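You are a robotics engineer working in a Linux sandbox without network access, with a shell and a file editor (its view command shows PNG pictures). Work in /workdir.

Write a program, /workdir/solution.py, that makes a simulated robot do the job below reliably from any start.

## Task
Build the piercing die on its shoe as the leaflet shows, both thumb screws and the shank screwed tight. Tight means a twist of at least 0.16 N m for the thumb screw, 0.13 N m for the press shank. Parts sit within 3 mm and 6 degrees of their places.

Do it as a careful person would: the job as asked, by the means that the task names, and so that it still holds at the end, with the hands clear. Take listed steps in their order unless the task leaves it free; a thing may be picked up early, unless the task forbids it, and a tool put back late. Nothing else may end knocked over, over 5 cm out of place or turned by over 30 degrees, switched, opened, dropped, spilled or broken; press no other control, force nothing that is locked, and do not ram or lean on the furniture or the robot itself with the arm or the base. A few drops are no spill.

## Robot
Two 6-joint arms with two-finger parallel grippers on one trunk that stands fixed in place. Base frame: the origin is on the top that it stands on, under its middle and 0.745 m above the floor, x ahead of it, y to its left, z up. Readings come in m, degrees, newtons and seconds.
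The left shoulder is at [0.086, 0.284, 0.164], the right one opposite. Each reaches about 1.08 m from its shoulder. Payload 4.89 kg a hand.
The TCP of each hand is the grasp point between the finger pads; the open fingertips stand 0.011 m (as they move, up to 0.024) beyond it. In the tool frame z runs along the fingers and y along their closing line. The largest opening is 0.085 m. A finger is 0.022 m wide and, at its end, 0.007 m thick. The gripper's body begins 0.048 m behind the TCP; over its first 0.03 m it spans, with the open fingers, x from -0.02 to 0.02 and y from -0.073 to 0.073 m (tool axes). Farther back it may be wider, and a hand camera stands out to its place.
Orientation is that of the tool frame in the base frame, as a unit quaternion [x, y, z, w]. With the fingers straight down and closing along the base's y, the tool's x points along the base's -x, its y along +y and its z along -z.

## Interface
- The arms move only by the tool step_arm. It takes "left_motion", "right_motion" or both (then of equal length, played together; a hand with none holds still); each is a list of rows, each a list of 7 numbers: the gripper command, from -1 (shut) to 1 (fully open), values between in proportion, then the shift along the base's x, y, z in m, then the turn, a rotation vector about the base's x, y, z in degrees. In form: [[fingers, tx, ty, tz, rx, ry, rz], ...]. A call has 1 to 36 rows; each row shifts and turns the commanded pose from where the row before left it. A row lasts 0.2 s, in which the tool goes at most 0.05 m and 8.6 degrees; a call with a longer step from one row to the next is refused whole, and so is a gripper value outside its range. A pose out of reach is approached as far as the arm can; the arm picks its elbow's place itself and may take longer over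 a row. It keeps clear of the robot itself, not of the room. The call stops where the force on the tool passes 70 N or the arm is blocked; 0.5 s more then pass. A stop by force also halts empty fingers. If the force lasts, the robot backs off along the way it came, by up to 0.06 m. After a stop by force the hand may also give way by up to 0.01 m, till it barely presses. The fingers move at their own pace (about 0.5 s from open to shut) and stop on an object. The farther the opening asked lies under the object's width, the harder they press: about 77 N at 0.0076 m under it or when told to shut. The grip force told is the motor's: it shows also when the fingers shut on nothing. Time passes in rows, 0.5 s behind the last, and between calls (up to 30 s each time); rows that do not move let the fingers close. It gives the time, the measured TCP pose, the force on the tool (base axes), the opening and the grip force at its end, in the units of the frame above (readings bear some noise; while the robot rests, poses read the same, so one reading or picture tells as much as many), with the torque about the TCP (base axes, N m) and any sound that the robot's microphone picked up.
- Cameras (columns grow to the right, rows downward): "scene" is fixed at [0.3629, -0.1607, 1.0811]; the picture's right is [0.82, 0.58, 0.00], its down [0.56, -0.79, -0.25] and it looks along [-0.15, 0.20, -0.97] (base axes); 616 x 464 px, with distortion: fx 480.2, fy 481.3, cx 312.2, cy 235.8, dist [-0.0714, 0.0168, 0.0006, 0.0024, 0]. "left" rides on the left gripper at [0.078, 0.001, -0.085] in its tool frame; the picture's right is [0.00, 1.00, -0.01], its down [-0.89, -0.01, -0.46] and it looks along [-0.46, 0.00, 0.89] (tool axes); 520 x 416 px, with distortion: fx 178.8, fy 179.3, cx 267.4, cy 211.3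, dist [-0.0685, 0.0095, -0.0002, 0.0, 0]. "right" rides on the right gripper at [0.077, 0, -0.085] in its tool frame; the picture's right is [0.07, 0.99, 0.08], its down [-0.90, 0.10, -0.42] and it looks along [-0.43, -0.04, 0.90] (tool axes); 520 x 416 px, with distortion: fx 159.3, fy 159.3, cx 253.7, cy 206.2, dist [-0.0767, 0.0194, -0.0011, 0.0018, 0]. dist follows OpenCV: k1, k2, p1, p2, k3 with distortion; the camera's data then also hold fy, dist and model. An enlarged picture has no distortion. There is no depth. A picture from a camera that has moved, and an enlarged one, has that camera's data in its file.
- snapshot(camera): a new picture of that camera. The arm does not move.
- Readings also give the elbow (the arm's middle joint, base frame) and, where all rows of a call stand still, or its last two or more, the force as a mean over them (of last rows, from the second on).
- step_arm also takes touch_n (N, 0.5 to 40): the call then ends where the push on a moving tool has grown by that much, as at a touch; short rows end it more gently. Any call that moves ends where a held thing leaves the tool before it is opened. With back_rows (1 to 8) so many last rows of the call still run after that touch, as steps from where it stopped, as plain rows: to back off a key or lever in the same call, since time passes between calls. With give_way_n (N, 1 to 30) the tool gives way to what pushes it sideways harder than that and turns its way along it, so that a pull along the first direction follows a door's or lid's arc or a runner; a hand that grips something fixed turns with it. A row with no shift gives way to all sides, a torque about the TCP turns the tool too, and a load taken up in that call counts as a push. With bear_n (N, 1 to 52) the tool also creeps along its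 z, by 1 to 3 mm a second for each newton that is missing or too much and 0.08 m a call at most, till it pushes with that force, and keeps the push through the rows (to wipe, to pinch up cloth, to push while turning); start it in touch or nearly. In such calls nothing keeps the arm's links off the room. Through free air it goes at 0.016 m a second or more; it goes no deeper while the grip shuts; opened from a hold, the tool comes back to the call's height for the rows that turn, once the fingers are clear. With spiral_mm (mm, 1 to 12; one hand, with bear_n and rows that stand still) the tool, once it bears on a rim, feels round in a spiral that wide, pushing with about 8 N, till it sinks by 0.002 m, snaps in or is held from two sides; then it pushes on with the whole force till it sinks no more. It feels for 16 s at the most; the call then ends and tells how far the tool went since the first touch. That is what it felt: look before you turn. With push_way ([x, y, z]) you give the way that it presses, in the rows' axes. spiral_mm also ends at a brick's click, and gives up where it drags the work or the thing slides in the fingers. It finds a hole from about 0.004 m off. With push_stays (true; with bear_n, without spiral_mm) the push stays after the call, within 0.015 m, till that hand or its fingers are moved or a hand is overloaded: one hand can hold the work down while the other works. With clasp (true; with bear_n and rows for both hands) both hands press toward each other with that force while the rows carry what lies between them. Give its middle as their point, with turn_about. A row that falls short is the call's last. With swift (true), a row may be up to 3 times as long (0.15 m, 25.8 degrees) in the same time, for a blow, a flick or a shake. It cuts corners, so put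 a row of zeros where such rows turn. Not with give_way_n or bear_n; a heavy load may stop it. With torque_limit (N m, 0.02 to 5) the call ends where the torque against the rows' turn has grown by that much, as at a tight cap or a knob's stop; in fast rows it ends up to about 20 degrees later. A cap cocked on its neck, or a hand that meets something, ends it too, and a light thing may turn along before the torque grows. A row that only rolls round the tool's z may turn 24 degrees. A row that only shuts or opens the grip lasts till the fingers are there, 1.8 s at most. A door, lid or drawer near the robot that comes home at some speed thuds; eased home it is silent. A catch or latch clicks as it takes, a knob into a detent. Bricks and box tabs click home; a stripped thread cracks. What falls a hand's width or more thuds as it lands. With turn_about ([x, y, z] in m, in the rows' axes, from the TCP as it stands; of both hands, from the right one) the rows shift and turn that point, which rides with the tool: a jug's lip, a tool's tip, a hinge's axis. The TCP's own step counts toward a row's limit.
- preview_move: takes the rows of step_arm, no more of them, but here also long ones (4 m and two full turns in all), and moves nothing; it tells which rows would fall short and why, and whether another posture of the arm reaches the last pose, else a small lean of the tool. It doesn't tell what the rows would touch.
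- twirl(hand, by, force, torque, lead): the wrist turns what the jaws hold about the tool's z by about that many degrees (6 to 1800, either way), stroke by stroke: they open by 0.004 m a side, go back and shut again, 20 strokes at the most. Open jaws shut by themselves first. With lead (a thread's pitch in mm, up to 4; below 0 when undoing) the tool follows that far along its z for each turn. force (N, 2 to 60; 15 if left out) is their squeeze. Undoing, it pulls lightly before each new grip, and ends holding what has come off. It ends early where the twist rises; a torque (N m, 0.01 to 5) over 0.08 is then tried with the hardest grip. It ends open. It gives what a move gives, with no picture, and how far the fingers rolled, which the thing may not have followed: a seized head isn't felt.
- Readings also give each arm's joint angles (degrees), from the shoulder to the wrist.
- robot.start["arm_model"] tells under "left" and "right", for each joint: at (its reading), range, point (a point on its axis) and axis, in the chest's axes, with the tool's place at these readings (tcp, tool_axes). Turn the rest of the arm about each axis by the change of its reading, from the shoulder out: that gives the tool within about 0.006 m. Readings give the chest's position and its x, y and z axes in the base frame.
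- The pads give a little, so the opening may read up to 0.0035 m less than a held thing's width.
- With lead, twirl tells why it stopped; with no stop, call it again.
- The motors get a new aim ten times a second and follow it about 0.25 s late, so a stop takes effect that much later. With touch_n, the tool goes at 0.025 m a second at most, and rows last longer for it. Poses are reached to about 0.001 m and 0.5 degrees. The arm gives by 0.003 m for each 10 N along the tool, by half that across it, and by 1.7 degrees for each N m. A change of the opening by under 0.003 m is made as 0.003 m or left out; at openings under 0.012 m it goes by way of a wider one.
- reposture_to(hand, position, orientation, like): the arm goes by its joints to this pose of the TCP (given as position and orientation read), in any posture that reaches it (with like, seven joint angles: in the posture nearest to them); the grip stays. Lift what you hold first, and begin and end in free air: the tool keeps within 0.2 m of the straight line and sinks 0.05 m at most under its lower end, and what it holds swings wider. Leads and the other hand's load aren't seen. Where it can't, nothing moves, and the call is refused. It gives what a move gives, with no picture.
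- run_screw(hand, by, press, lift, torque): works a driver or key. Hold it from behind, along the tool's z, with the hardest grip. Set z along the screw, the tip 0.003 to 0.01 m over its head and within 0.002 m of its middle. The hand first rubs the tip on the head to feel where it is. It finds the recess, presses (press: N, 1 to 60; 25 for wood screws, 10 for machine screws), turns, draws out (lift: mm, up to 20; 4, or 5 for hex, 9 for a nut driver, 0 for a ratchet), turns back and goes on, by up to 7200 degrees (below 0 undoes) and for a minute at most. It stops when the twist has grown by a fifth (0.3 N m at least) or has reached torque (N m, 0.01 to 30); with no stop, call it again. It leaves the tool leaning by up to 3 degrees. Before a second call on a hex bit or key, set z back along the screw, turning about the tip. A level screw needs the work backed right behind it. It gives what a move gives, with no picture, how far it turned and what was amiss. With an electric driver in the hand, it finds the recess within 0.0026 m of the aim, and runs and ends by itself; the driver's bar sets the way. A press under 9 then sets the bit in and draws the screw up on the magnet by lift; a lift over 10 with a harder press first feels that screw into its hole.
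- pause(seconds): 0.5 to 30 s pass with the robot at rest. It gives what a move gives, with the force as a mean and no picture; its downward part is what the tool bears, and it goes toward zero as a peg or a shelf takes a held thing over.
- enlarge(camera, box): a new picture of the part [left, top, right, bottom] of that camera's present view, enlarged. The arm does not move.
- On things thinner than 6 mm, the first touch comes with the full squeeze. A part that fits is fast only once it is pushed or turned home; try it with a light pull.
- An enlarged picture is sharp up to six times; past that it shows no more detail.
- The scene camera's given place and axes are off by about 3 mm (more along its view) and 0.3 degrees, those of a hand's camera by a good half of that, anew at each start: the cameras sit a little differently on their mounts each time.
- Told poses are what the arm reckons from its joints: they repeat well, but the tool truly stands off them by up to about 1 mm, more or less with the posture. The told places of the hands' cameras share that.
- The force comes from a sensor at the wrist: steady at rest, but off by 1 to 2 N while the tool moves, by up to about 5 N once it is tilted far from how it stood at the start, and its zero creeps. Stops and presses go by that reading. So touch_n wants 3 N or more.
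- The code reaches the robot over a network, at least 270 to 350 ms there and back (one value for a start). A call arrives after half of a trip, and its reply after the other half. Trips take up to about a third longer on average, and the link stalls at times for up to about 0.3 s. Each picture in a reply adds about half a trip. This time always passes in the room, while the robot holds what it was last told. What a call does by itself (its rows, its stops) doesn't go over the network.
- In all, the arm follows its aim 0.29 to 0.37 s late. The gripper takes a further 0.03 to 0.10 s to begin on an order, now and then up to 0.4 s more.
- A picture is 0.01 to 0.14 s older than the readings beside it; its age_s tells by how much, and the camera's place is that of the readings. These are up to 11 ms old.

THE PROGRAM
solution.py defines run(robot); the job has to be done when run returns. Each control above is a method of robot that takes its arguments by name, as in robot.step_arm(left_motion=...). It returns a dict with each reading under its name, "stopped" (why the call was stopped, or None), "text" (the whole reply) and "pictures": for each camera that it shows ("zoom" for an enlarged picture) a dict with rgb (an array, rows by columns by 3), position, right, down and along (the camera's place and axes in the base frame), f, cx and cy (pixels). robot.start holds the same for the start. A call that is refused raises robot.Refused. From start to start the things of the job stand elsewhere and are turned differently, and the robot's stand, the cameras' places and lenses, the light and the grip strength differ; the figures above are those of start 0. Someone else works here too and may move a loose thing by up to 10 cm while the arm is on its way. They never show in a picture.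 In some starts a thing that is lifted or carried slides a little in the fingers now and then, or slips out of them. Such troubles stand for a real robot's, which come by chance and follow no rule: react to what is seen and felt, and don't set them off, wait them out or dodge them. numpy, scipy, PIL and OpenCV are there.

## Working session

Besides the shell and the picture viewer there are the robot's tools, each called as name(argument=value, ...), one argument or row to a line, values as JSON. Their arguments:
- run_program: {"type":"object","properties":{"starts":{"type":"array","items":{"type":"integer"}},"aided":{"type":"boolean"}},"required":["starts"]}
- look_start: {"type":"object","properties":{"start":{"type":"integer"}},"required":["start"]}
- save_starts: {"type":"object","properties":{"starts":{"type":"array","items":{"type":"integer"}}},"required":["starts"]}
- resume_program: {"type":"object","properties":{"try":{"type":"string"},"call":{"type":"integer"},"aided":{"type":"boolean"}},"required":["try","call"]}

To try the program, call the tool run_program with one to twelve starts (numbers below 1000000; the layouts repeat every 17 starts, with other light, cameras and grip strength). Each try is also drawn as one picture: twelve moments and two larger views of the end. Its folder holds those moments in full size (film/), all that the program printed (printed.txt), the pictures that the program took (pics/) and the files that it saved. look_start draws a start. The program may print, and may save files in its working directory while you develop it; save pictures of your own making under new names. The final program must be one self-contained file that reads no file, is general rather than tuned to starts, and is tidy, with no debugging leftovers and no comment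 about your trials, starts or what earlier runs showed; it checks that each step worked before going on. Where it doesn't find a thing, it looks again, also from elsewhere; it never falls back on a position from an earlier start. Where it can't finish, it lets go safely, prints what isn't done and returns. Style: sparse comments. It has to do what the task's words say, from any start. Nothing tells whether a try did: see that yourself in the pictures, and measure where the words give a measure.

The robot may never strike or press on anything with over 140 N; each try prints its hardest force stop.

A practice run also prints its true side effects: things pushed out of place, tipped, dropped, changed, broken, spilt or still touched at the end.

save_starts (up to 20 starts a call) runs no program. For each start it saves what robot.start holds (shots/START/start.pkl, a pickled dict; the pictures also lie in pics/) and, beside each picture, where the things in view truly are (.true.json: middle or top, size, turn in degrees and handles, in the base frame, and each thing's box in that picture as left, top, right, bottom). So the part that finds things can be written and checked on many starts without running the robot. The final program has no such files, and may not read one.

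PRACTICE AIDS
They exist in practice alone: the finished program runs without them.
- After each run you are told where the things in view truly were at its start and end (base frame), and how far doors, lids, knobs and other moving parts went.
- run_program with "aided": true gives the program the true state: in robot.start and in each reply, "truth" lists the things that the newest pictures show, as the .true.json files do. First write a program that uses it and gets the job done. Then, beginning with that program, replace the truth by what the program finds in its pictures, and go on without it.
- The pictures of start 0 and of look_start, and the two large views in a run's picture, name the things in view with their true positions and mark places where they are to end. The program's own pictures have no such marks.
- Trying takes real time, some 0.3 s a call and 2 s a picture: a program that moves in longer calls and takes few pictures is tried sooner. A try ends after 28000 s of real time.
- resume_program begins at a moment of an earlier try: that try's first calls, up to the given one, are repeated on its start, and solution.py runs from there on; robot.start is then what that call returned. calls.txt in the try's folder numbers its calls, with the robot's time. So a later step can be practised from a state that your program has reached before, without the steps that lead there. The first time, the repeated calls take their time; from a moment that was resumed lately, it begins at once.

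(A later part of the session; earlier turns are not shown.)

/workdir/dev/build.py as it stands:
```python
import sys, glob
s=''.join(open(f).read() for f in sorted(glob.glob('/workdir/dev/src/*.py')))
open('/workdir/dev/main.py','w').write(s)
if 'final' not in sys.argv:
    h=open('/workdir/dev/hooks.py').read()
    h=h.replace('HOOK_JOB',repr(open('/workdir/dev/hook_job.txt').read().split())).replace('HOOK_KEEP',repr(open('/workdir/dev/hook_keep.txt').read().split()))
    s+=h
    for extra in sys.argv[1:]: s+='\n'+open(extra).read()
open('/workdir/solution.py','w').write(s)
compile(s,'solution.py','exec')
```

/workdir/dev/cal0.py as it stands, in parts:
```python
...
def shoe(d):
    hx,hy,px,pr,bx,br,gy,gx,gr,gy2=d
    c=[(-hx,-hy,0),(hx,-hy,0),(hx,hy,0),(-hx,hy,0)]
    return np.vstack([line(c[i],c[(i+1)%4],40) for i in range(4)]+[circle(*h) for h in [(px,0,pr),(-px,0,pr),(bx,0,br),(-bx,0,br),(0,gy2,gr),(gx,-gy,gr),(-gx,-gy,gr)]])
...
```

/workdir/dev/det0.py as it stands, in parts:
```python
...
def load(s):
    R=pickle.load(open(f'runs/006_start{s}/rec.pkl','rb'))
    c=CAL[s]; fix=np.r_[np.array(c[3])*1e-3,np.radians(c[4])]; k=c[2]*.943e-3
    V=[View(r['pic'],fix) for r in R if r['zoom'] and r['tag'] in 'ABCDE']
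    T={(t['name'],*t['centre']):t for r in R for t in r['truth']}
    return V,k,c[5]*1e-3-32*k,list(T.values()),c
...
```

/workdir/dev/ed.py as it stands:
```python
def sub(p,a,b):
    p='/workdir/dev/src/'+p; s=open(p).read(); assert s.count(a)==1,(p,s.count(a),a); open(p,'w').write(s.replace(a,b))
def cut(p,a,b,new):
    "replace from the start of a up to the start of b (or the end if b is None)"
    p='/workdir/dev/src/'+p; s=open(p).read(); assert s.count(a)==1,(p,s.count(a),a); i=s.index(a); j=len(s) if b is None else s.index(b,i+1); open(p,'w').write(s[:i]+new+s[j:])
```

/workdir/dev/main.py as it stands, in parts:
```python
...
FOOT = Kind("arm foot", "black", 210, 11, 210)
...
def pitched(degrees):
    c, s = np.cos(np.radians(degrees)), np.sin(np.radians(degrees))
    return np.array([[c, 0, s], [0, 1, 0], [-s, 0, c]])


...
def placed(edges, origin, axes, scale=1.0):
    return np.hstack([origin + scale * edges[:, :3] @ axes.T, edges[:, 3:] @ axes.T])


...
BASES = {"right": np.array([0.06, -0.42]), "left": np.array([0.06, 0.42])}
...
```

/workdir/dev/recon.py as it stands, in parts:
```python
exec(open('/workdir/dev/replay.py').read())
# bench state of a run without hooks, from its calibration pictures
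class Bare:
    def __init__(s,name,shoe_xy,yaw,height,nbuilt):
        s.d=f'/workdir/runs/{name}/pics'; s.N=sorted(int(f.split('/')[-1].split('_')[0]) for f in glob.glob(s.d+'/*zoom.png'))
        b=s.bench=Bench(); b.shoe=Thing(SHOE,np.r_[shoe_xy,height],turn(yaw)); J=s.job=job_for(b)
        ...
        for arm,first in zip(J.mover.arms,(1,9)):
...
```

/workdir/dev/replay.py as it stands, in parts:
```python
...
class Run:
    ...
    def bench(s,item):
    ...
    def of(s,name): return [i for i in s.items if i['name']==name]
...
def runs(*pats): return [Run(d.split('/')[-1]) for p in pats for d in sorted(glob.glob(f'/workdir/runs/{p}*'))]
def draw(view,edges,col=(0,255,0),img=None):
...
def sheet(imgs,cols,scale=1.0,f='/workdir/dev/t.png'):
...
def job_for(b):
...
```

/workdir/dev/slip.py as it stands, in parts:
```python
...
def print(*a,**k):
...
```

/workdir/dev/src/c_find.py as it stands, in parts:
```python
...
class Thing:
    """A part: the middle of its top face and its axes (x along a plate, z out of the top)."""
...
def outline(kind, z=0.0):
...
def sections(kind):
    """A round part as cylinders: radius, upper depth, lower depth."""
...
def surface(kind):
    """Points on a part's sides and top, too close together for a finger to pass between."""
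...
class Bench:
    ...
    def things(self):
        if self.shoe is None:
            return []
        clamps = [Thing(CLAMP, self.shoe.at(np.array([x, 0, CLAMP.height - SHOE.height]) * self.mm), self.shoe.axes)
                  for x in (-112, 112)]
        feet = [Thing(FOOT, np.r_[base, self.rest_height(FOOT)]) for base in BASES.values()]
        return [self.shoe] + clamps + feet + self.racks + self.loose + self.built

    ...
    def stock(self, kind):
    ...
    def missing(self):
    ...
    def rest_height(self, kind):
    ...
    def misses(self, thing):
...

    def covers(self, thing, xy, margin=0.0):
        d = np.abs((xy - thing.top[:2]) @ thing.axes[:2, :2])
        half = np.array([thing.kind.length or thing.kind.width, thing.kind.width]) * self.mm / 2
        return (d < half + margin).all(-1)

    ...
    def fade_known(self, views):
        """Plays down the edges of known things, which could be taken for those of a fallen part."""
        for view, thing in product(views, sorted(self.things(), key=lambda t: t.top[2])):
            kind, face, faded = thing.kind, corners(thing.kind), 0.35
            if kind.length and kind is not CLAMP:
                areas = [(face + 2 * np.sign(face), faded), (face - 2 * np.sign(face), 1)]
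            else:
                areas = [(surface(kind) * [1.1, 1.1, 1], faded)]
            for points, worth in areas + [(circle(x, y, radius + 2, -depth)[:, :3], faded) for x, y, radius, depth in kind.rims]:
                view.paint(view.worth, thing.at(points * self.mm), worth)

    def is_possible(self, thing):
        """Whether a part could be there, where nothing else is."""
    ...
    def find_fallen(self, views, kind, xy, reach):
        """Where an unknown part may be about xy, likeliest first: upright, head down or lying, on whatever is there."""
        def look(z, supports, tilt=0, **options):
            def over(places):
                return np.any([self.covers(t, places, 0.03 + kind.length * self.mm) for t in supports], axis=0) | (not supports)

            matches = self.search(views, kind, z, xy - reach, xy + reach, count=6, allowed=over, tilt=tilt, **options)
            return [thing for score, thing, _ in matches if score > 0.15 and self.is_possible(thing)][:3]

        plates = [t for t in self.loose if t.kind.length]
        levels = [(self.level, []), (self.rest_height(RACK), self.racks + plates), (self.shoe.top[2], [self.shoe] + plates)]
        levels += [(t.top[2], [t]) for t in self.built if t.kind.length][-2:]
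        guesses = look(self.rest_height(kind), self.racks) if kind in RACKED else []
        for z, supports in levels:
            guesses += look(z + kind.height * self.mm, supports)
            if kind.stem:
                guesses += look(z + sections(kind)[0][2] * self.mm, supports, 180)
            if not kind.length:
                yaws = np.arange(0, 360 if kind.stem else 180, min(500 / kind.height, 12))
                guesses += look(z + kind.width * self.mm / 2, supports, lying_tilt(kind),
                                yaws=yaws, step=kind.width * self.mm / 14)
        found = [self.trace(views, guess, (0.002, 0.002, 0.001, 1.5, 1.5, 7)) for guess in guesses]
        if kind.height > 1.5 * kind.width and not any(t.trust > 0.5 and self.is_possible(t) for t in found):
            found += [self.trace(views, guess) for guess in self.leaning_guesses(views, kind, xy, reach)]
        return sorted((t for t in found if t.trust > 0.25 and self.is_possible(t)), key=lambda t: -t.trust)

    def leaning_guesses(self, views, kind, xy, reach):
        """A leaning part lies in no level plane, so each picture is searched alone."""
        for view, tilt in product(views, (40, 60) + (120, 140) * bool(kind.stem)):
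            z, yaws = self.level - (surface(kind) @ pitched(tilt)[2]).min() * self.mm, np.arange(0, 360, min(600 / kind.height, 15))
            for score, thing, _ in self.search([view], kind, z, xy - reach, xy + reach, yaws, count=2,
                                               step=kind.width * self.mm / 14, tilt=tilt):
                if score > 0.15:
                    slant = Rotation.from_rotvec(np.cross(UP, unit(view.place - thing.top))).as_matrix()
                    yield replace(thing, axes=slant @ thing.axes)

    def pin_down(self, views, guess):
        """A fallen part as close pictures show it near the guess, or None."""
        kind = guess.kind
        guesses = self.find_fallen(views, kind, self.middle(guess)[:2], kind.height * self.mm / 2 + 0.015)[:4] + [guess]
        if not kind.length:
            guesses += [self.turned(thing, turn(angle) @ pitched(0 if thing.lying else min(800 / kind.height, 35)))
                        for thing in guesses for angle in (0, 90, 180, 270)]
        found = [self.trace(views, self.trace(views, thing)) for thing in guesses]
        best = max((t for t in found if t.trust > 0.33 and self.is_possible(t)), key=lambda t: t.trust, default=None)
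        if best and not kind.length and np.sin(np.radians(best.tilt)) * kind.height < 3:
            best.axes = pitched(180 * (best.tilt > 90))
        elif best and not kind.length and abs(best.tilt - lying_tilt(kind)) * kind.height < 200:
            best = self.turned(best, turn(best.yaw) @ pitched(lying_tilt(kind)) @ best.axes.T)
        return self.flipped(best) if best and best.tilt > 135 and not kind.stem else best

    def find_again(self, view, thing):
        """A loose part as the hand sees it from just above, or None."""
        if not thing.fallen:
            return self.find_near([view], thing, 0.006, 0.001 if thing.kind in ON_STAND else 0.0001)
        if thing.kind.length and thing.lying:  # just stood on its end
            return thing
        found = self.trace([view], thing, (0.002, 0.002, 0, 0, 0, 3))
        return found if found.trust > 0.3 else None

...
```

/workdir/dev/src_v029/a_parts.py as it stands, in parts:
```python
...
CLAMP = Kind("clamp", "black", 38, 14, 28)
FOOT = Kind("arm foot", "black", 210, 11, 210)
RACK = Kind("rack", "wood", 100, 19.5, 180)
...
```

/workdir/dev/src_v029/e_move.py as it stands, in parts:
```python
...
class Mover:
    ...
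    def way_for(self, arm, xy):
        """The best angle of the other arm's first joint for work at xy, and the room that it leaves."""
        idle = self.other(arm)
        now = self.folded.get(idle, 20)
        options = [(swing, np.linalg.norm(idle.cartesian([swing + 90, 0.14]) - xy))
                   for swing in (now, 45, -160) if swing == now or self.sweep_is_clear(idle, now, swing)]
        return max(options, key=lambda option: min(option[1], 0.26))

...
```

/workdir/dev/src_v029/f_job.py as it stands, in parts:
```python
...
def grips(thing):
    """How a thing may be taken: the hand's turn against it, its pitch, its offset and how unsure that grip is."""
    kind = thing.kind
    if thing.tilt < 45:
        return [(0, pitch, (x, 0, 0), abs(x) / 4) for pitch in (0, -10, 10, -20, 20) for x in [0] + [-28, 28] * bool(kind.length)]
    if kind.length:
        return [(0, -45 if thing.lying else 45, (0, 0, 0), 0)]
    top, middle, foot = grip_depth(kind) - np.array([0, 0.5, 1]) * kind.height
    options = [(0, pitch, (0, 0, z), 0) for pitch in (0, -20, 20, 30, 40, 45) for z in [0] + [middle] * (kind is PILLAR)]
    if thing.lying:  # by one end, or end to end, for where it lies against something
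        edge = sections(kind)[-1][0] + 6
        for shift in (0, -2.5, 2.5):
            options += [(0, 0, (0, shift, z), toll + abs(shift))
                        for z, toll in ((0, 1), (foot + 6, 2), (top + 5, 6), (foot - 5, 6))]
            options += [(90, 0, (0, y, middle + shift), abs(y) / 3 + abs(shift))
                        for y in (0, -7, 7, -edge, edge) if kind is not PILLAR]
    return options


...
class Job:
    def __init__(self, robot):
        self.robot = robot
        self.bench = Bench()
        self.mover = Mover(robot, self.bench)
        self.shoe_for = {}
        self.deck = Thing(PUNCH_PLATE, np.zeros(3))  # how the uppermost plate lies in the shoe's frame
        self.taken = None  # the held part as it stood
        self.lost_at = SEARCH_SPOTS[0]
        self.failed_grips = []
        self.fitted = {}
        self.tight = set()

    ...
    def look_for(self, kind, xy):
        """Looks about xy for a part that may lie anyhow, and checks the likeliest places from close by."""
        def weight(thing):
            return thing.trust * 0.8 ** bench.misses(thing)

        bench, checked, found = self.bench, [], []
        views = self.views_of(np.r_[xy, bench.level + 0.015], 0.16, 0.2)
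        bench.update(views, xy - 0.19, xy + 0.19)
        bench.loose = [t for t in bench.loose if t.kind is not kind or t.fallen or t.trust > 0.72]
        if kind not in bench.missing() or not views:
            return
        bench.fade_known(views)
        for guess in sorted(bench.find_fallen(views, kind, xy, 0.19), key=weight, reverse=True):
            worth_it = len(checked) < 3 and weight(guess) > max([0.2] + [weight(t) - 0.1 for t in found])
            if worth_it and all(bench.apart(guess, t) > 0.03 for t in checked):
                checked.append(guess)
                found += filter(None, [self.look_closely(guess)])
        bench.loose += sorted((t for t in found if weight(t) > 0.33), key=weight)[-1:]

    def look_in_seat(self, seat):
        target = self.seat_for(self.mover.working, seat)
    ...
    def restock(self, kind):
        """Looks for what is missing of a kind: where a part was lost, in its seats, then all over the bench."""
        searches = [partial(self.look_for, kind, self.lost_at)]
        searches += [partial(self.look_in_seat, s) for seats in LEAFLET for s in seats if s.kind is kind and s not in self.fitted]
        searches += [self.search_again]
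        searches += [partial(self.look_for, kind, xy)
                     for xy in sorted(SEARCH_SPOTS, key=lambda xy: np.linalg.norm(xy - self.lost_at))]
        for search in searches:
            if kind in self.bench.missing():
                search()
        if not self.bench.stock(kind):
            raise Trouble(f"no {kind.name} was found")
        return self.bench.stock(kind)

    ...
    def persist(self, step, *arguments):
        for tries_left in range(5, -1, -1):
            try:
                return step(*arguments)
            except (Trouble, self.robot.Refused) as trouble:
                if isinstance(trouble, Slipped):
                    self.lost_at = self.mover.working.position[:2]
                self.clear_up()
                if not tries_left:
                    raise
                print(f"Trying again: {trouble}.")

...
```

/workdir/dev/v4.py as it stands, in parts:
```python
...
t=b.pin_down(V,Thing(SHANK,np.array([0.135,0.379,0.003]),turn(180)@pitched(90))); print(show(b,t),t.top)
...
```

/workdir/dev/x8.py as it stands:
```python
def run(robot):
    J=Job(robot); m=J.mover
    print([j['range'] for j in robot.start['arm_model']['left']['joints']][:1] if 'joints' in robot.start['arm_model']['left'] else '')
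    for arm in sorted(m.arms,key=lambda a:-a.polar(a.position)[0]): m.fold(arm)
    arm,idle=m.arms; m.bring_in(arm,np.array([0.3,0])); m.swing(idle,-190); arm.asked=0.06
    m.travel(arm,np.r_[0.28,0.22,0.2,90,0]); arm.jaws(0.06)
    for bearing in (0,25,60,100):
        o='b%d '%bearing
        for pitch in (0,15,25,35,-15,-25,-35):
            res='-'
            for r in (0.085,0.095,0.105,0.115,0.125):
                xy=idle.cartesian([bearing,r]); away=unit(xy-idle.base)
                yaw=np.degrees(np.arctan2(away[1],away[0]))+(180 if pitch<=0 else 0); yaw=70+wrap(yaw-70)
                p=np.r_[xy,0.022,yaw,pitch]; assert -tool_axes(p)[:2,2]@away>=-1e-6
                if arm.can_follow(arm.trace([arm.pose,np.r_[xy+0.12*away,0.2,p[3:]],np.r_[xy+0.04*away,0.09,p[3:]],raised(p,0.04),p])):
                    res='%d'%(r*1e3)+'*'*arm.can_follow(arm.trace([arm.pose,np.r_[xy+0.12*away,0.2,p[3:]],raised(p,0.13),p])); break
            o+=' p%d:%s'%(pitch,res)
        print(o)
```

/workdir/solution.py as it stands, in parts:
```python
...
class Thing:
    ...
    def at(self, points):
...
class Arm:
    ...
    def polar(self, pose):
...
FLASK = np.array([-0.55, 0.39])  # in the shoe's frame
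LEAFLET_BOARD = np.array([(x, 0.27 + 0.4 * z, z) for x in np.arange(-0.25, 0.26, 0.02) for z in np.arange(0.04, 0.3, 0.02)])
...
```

run_program(
  starts=[194],
  aided=true,
)

```text
start 194: the program crashed; ended at 25 s after 8 calls; force stops 0; side effects: none; picture: runs/030_start194/film.png
truly, at the start (base frame, m): guide pillar middle [0.255, -0.29, 0.049], turned -94.0 degrees; die button middle [0.262, -0.076, 0.002], turned 116.0 degrees; spacer ring middle [0.317, -0.028, -0.001], turned 84.0 degrees; die spring middle [0.142, 0.166, 0.009], turned 111.0 degrees; piercing punch middle [0.235, 0.24, 0.027], turned 90.0 degrees; guide pillar middle [0.248, -0.231, 0.049], turned 95.0 degrees; die button middle [0.291, 0.035, 0.002], turned 61.0 degrees; spacer ring middle [0.281, -0.008, -0.001], turned 101.0 degrees; die spring middle [0.133, 0.297, 0.009], turned 87.0 degrees; piercing punch middle [0.284, 0.243, 0.027], turned -76.0 degrees; gauge pin middle [0.241, -0.173, 0.011], turned -1.0 degrees; gauge pin middle [0.297, -0.225, 0.011], turned 81.0 degrees; gauge pin middle [0.29, -0.167, 0.011], turned -134.0 degrees; stripper plate middle [0.062, -0.144, 0.014], turned -85.0 degrees; punch plate middle [-0.02, -0.156, 0.015], turned -88.0 degrees; top plate middle [0.047, 0.161, -0.003], turned 136.0 degrees
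truly, at the end (base frame, m): guide pillar middle [0.255, -0.29, 0.049], turned -94.0 degrees; die button middle [0.262, -0.076, 0.002], turned 116.0 degrees; spacer ring middle [0.317, -0.028, -0.001], turned 84.0 degrees; die spring middle [0.142, 0.166, 0.009], turned 111.0 degrees; piercing punch middle [0.235, 0.24, 0.027], turned 90.0 degrees; guide pillar middle [0.248, -0.231, 0.049], turned 95.0 degrees; die button middle [0.291, 0.035, 0.002], turned 61.0 degrees; spacer ring middle [0.281, -0.008, -0.001], turned 101.0 degrees; die spring middle [0.133, 0.297, 0.009], turned 87.0 degrees; piercing punch middle [0.284, 0.243, 0.027], turned -76.0 degrees; gauge pin middle [0.241, -0.173, 0.011], turned -1.0 degrees; gauge pin middle [0.297, -0.225, 0.011], turned 81.0 degrees; gauge pin middle [0.29, -0.167, 0.011], turned -134.0 degrees; stripper plate middle [0.062, -0.144, 0.014], turned -85.0 degrees; punch plate middle [-0.02, -0.156, 0.015], turned -88.0 degrees; top plate middle [0.047, 0.161, -0.003], turned 136.0 degrees

Traceback (most recent call last):
  File "solution.py", line 1876, in run
    arm,idle=m.arms; m.bring_in(arm,np.array([0.3,0])); m.swing(idle,-190); arm.asked=0.06
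                                                        ~~~~~~~^^^^^^^^^^^
  File "solution.py", line 1103, in swing
    arm.follow(arm.trace([arm.pose, arm.facing(angle, 0.16, 0.7)]))
    ~~~~~~~~~~^^^^^^^^^^^^^^^^^^^^^^^^^^^^^^^^^^^^^^^^^^^^^^^^^^^^^
  File "solution.py", line 957, in follow
    raise Trouble(f"the {self.name} arm did not arrive ({stopped or 'it fell short'})")
<run_path>.Trouble: the left arm did not arrive (it fell short)
```

```bash
cd /workdir && python3 - <<'EOF'
import pickle
s=pickle.load(open('shots/40/start.pkl','rb'))
m=s['arm_model']
for h in ('left','right'):
    x=m[h]; J=x['joints'] if isinstance(x,dict) and 'joints' in x else x
    print(h,[j['range'] for j in J])
EOF
cat runs/030_start194/printed.txt | head -3
```

```text
Traceback (most recent call last):
  File "<stdin>", line 6, in <module>
TypeError: string indices must be integers, not 'str'
```

```bash
cd /workdir && python3 - <<'EOF'
import pickle
s=pickle.load(open('shots/40/start.pkl','rb'))
print(str(s['arm_model']['left'])[:900])
EOF
```

```text
{'at': [-7.06, 1.1, 0.0, 100.97, 102.09, 89.96, -6.98], 'range': [[-170.0, 170.0], [-95.0, 112.0], [0.0, 0.0], [2.0, 164.0], [-66.0, 273.0], [-170.0, 170.0], [-175.0, 175.0]], 'point': [[0.06, 0.42, 0.0], [0.077, 0.283, 0.0], [0.077, 0.283, 0.0], [0.069, 0.4141, 0.425], [0.4494, 0.4612, 0.343], [0.465, 0.3351, 0.343], [0.5643, 0.3473, 0.243]], 'axis': [[0.0, 0.0, -1.0], [-0.1229, 0.9924, 0.0], [0.0, 0.0, 0.0], [-0.1229, 0.9924, 0.0], [0.1229, -0.9924, 0.0], [0.9924, 0.1229, 0.0003], [-0.0004, 0.0007, 1.0]], 'slides': [False, False, False, False, False, False, False], 'tcp': [0.5643, 0.3472, 0.101], 'tool_axes': [[-1.0, -0.0013, -0.0004], [-0.0013, 1.0, -0.0007], [0.0004, -0.0007, -1.0]]}
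```

```bash
cd /workdir && cat > dev/v5.py <<'EOF'
exec(open('/workdir/dev/replay.py').read())
seen={}
for R in runs('025','028'):
    n=int(R.name[9:])%17
    if n in seen: continue
    b=R.bench(R.of('find_held')[0]); J=job_for(b); P=b.shoe.at(LEAFLET_BOARD); P=P[P[:,2]>0.094]; F=b.shoe.at(np.r_[FLASK,0]); o=[]
    for arm in J.mover.arms:
        q=np.array([arm.polar(p) for p in P]); k=q[:,1].argmin(); o+=['%d@%d'%(q[k,1]*1e3,q[k,0])]
    f=J.mover.arms[0].polar(F); seen[n]=1; print(n,'leaflet',*o,'flask %d@%d'%(f[1]*1e3,f[0]%360),end=' | ')
EOF
python3 dev/v5.py; sed -i 's/m.swing(idle,-190)/m.swing(idle,75)/; /range/d; s/        o=.b%d .%bearing/&\n        if bearing==60: m.travel(arm,arm.facing(25,0.42,0.23)); m.swing(idle,-160); m.travel(arm,np.r_[0.28,0.22,0.2,90,0])/; s/(0,25,60,100)/(0,25,45,60,100)/' dev/x8.py; python3 dev/build.py final && cat dev/x8.py >> solution.py
```

```text
0 leaflet 279@139 254@141 flask 325@200 | 1 leaflet 313@141 249@143 flask 375@195 | 2 leaflet 217@140 297@136 flask 280@216 | 3 leaflet 267@141 282@142 flask 316@205 | 4 leaflet 302@137 250@147 flask 330@196 | 5 leaflet 288@139 271@145 flask 326@200 | 6 leaflet 210@130 269@137 flask 238@218 | 7 leaflet 225@145 316@137 flask 303@216 | 8 leaflet 260@141 307@143 flask 302@208 | 9 leaflet 222@137 248@130 flask 291@210 | 10 leaflet 329@126 246@161 flask 266@188 | 11 leaflet 235@136 290@141 flask 269@213 | 12 leaflet 296@137 217@138 flask 351@194 | 13 leaflet 278@140 283@144 flask 318@203 | 14 leaflet 267@139 271@142 flask 309@204 | 15 leaflet 297@136 231@143 flask 335@195 | 16 leaflet 299@139 240@142 flask 348@196 | 
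```

run_program(
  starts=[194],
  aided=true,
)

```text
start 194: the program ran to its end; ended at 112 s after 200 calls; force stops 0; side effects: none; picture: runs/031_start194/film.png
truly, at the start (base frame, m): guide pillar middle [0.255, -0.29, 0.049], turned -94.0 degrees; die button middle [0.262, -0.076, 0.002], turned 116.0 degrees; spacer ring middle [0.317, -0.028, -0.001], turned 84.0 degrees; die spring middle [0.142, 0.166, 0.009], turned 111.0 degrees; piercing punch middle [0.235, 0.24, 0.027], turned 90.0 degrees; guide pillar middle [0.248, -0.231, 0.049], turned 95.0 degrees; die button middle [0.291, 0.035, 0.002], turned 61.0 degrees; spacer ring middle [0.281, -0.008, -0.001], turned 101.0 degrees; die spring middle [0.133, 0.297, 0.009], turned 87.0 degrees; piercing punch middle [0.284, 0.243, 0.027], turned -76.0 degrees; gauge pin middle [0.241, -0.173, 0.011], turned -1.0 degrees; gauge pin middle [0.297, -0.225, 0.011], turned 81.0 degrees; gauge pin middle [0.29, -0.167, 0.011], turned -134.0 degrees; stripper plate middle [0.062, -0.144, 0.014], turned -85.0 degrees; punch plate middle [-0.02, -0.156, 0.015], turned -88.0 degrees; top plate middle [0.047, 0.161, -0.003], turned 136.0 degrees
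truly, at the end (base frame, m): guide pillar middle [0.255, -0.29, 0.049], turned -94.0 degrees; die button middle [0.262, -0.076, 0.002], turned 116.0 degrees; spacer ring middle [0.317, -0.028, -0.001], turned 84.0 degrees; die spring middle [0.142, 0.166, 0.009], turned 111.0 degrees; piercing punch middle [0.235, 0.24, 0.027], turned 90.0 degrees; guide pillar middle [0.248, -0.231, 0.049], turned 95.0 degrees; die button middle [0.291, 0.035, 0.002], turned 61.0 degrees; spacer ring middle [0.281, -0.008, -0.001], turned 101.0 degrees; die spring middle [0.133, 0.297, 0.009], turned 87.0 degrees; piercing punch middle [0.284, 0.243, 0.027], turned -76.0 degrees; gauge pin middle [0.241, -0.173, 0.011], turned -1.0 degrees; gauge pin middle [0.297, -0.225, 0.011], turned 81.0 degrees; gauge pin middle [0.29, -0.167, 0.011], turned -134.0 degrees; stripper plate middle [0.062, -0.144, 0.014], turned -85.0 degrees; punch plate middle [-0.02, -0.156, 0.015], turned -88.0 degrees; top plate middle [0.047, 0.161, -0.003], turned 136.0 degrees
b0  p0:- p15:- p25:- p35:- p-15:- p-25:- p-35:-
b25  p0:- p15:- p25:125* p35:125* p-15:115* p-25:115* p-35:125*
b45  p0:- p15:- p25:125* p35:125* p-15:115* p-25:115 p-35:125*
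b60  p0:- p15:- p25:125* p35:125* p-15:115* p-25:115* p-35:125*
b100  p0:- p15:- p25:- p35:- p-15:115* p-25:- p-35:-
```

```bash
cd /workdir && python3 - <<'EOF'
exec(open('dev/ed.py').read())
sub('e_move.py','for swing in (now, 45, -160)','for swing in (now, 45, -160, 75)')
sub('f_job.py','''        edge = sections(kind)[-1][0] + 6
''','''        edge = sections(kind)[-1][0] + 6
        options += [(0, pitch, (0, 0, foot + z), toll) for pitch in (-15, 15) for z, toll in ((6, 2), (-5, 6))]
''')
sub('c_find.py','''        feet = [Thing(FOOT, np.r_[base, self.rest_height(FOOT)]) for base in BASES.values()]
        return [self.shoe] + clamps + feet + self.racks''','''        return [self.shoe] + clamps + self.racks''')
sub('c_find.py','''        for view, thing in product(views, sorted(self.things(), key=lambda t: t.top[2])):''',
'''        feet = [Thing(FOOT, np.r_[base, 0]) for base in BASES.values()]
        for view, thing in product(views, sorted(feet + self.things(), key=lambda t: t.top[2])):''')
EOF
python3 dev/y1.py | grep tilt | awk '{for(i=1;i<=NF;i++){if($i=="tilt")t=$(i+1); if($i~/^d[0-9]/)d=$i; if($i~/^h[0-9]/)h=$i} if($4!="plate") print substr(h,2),substr($4,1,3),d,"t"t}' | sort -n | tr '\n' ';'
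python3 - <<'EOF'
exec(open('/workdir/dev/recon.py').read())
ims=[]
for name,xy,yaw,h,ns in (('029_start194',(0.150,-0.015),95,0.0217,(705,917)),):
    R=Bare(name,xy,yaw,h,0); b=R.bench
    for n in ns:
        v=R.view(n,0); im=None
        for z,c in ((0,(0,255,0)),(b.level,(255,0,0))): im=draw(v,placed(outline(FOOT),np.r_[BASES['left'],z],np.eye(3),b.mm),c,im)
        ims.append(im)
sheet(ims,2,0.9)
EOF
```

```text
80 but d33 t0;80 pin d20 t0;82 but d32 t0;83 pin d58 t90;83 pin d80 t0;84 pin d33 t27;84 pin d63 t0;87 pin d73 t0;88 but d68 t0;89 but d81 t180;89 pin d34 t90;89 pin d41 t90;89 pin d60 t90;90 pin d43 t90;90 spr d34 t0;91 pin d40 t90;91 pin d88 t90;93 pin d113 t90;94 but d64 t0;94 but d80 t0;94 but d90 t90;95 pin d14 t90;96 but d37 t0;102 rin d72 t0;102 spr d65 t0;102 spr d69 t0;103 spr d28 t0;105 spr d69 t0;115 spr d72 t0;121 rin d47 t0;125 pun d29 t0;125 spr d42 t0;126 spr d50 t0;128 rin d82 t180;130 pun d29 t0;135 pun d63 t0;139 pun d31 t87;142 rin d63 t0;144 pun d45 t87;145 pil d76 t0;147 rin d64 t90;148 pil d70 t0;150 rin d139 t90;151 pil d28 t90;152 pil d30 t90;153 pil d15 t90;155 pil d292 t90;163 spr d152 t90;165 rin d27 t92;168 rin d3 t0;179 pun d82 t87;190 pun d97 t87;190 scr d149 t72;196 pun d10 t76;224 pil d6 t90;
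```

View /workdir/dev/t.png

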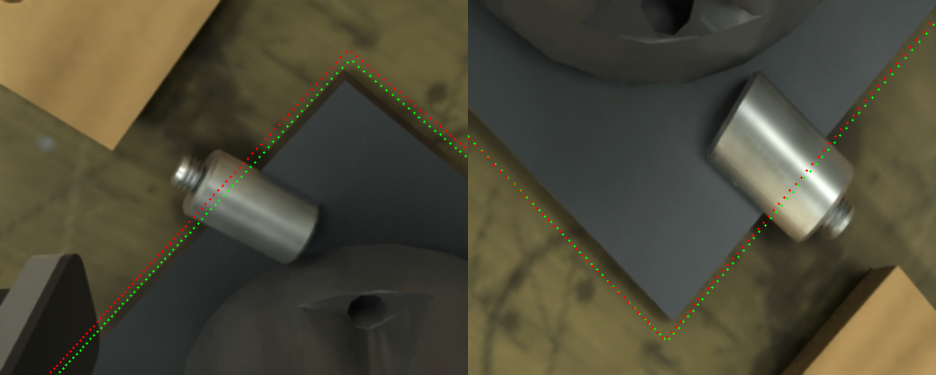

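```bash
cd /workdir && python3 - <<'EOF'
exec(open('dev/ed.py').read())
sub('a_parts.py','"black", 210, 11, 210)','"black", 205, 10, 205)')
sub('c_find.py','if t.trust > 0.33 and self.is_possible(t)), key','if t.trust > 0.25 and self.is_possible(t)), key')
sub('c_find.py','return found if found.trust > 0.3 else None','return found if found.trust > min(0.3, 0.6 * thing.trust) else None')
sub('f_job.py','''        self.failed_grips = []
''','''        self.faint = []  # what may be a lost part, if nothing likelier turns up
        self.failed_grips = []
''')
sub('c_find.py','''    def covers(self, thing, xy''','''    def weight(self, thing):
        return thing.trust * 0.8 ** self.misses(thing)

    def covers(self, thing, xy''')
cut('f_job.py','''        def weight(thing):''','''        bench, checked, found = self.bench''','')
sub('f_job.py','bench, checked, found = self.bench, [], []','bench, weight, checked, found = self.bench, self.bench.weight, [], []')
sub('f_job.py','''weight(t) > 0.33), key=weight)[-1:]
''','''weight(t) > 0.33), key=weight)[-1:]
        self.faint += found
''')
sub('f_job.py','''        for search in searches:
            if kind in self.bench.missing():
                search()
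''','''        self.faint = []
        for search in searches:
            if kind in self.bench.missing():
                search()
        if not self.bench.stock(kind):
            self.bench.loose += sorted(self.faint, key=self.bench.weight)[-1:]
''')
sub('f_job.py','range(5, -1, -1)','range(7, -1, -1)')
sub('c_find.py','''            z, yaws = self.level - (surface(kind) @ pitched(tilt)[2]).min() * self.mm, np.arange(0, 360, min(600 / kind.height, 15))
''','''            z = self.level - (surface(kind) @ pitched(tilt)[2]).min() * self.mm
''')
sub('c_find.py','''searched alone."""
''','''searched alone."""
        yaws = np.arange(0, 360, min(600 / kind.height, 15))
''')
EOF
sed -i '/^J.mover.way_for=/d' dev/v4.py; python3 dev/v4.py | tail -9; sh dev/y3.sh y5.py | cut -c1-90
```

```text
(75, np.float64(0.20897191772987178)) 8
23.6 right [177.53 380.75  19.15 186.93 -15.  ] r 0.124
24.5 right [176.41 380.61  18.91 186.93   0.  ] r 0.123
26.9 right [176.7  378.18  18.91 186.93   0.  ] r 0.124
27.0 right [176.11 383.05  18.91 186.93   0.  ] r 0.122
29.2 right [188.24 382.05  19.15 186.93 -15.  ] r 0.134
29.7 right [187.12 381.91  18.91 186.93   0.  ] r 0.133
32.1 right [186.82 384.35  18.91 186.93   0.  ] r 0.132
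32.3 right [187.41 379.48  18.91 186.93   0.  ] r 0.134
142 5 pin 90 None
good 34 pin90:52/0.8/0 spr0:85/1.1/0 pun87:60/1.0/0 top180:90/0.8/1 rin0:63/0.9/0 str5:78/
144 11 spring 0 [1.27 1.04 2.05] 0 0.78 2s
145 4 ring 92 [-0.87 -0.46 -2.57] 19 0.26 1s
145 8 punch 76 [-13.74 -30.51  14.49] 9 0.34 8s
145 10 pin 90 [ 22.43 -31.76   0.26] 90 0.57 3s
good 25 pin0:64/1.0/0 pil90:48/0.8/0 pin0:60/0.8/0 but0:90/1.8/0 spr0:83/2.4/0 but0:70/0.4
```

```bash
cd /workdir && python3 dev/build.py
```

```text
(no output)
```

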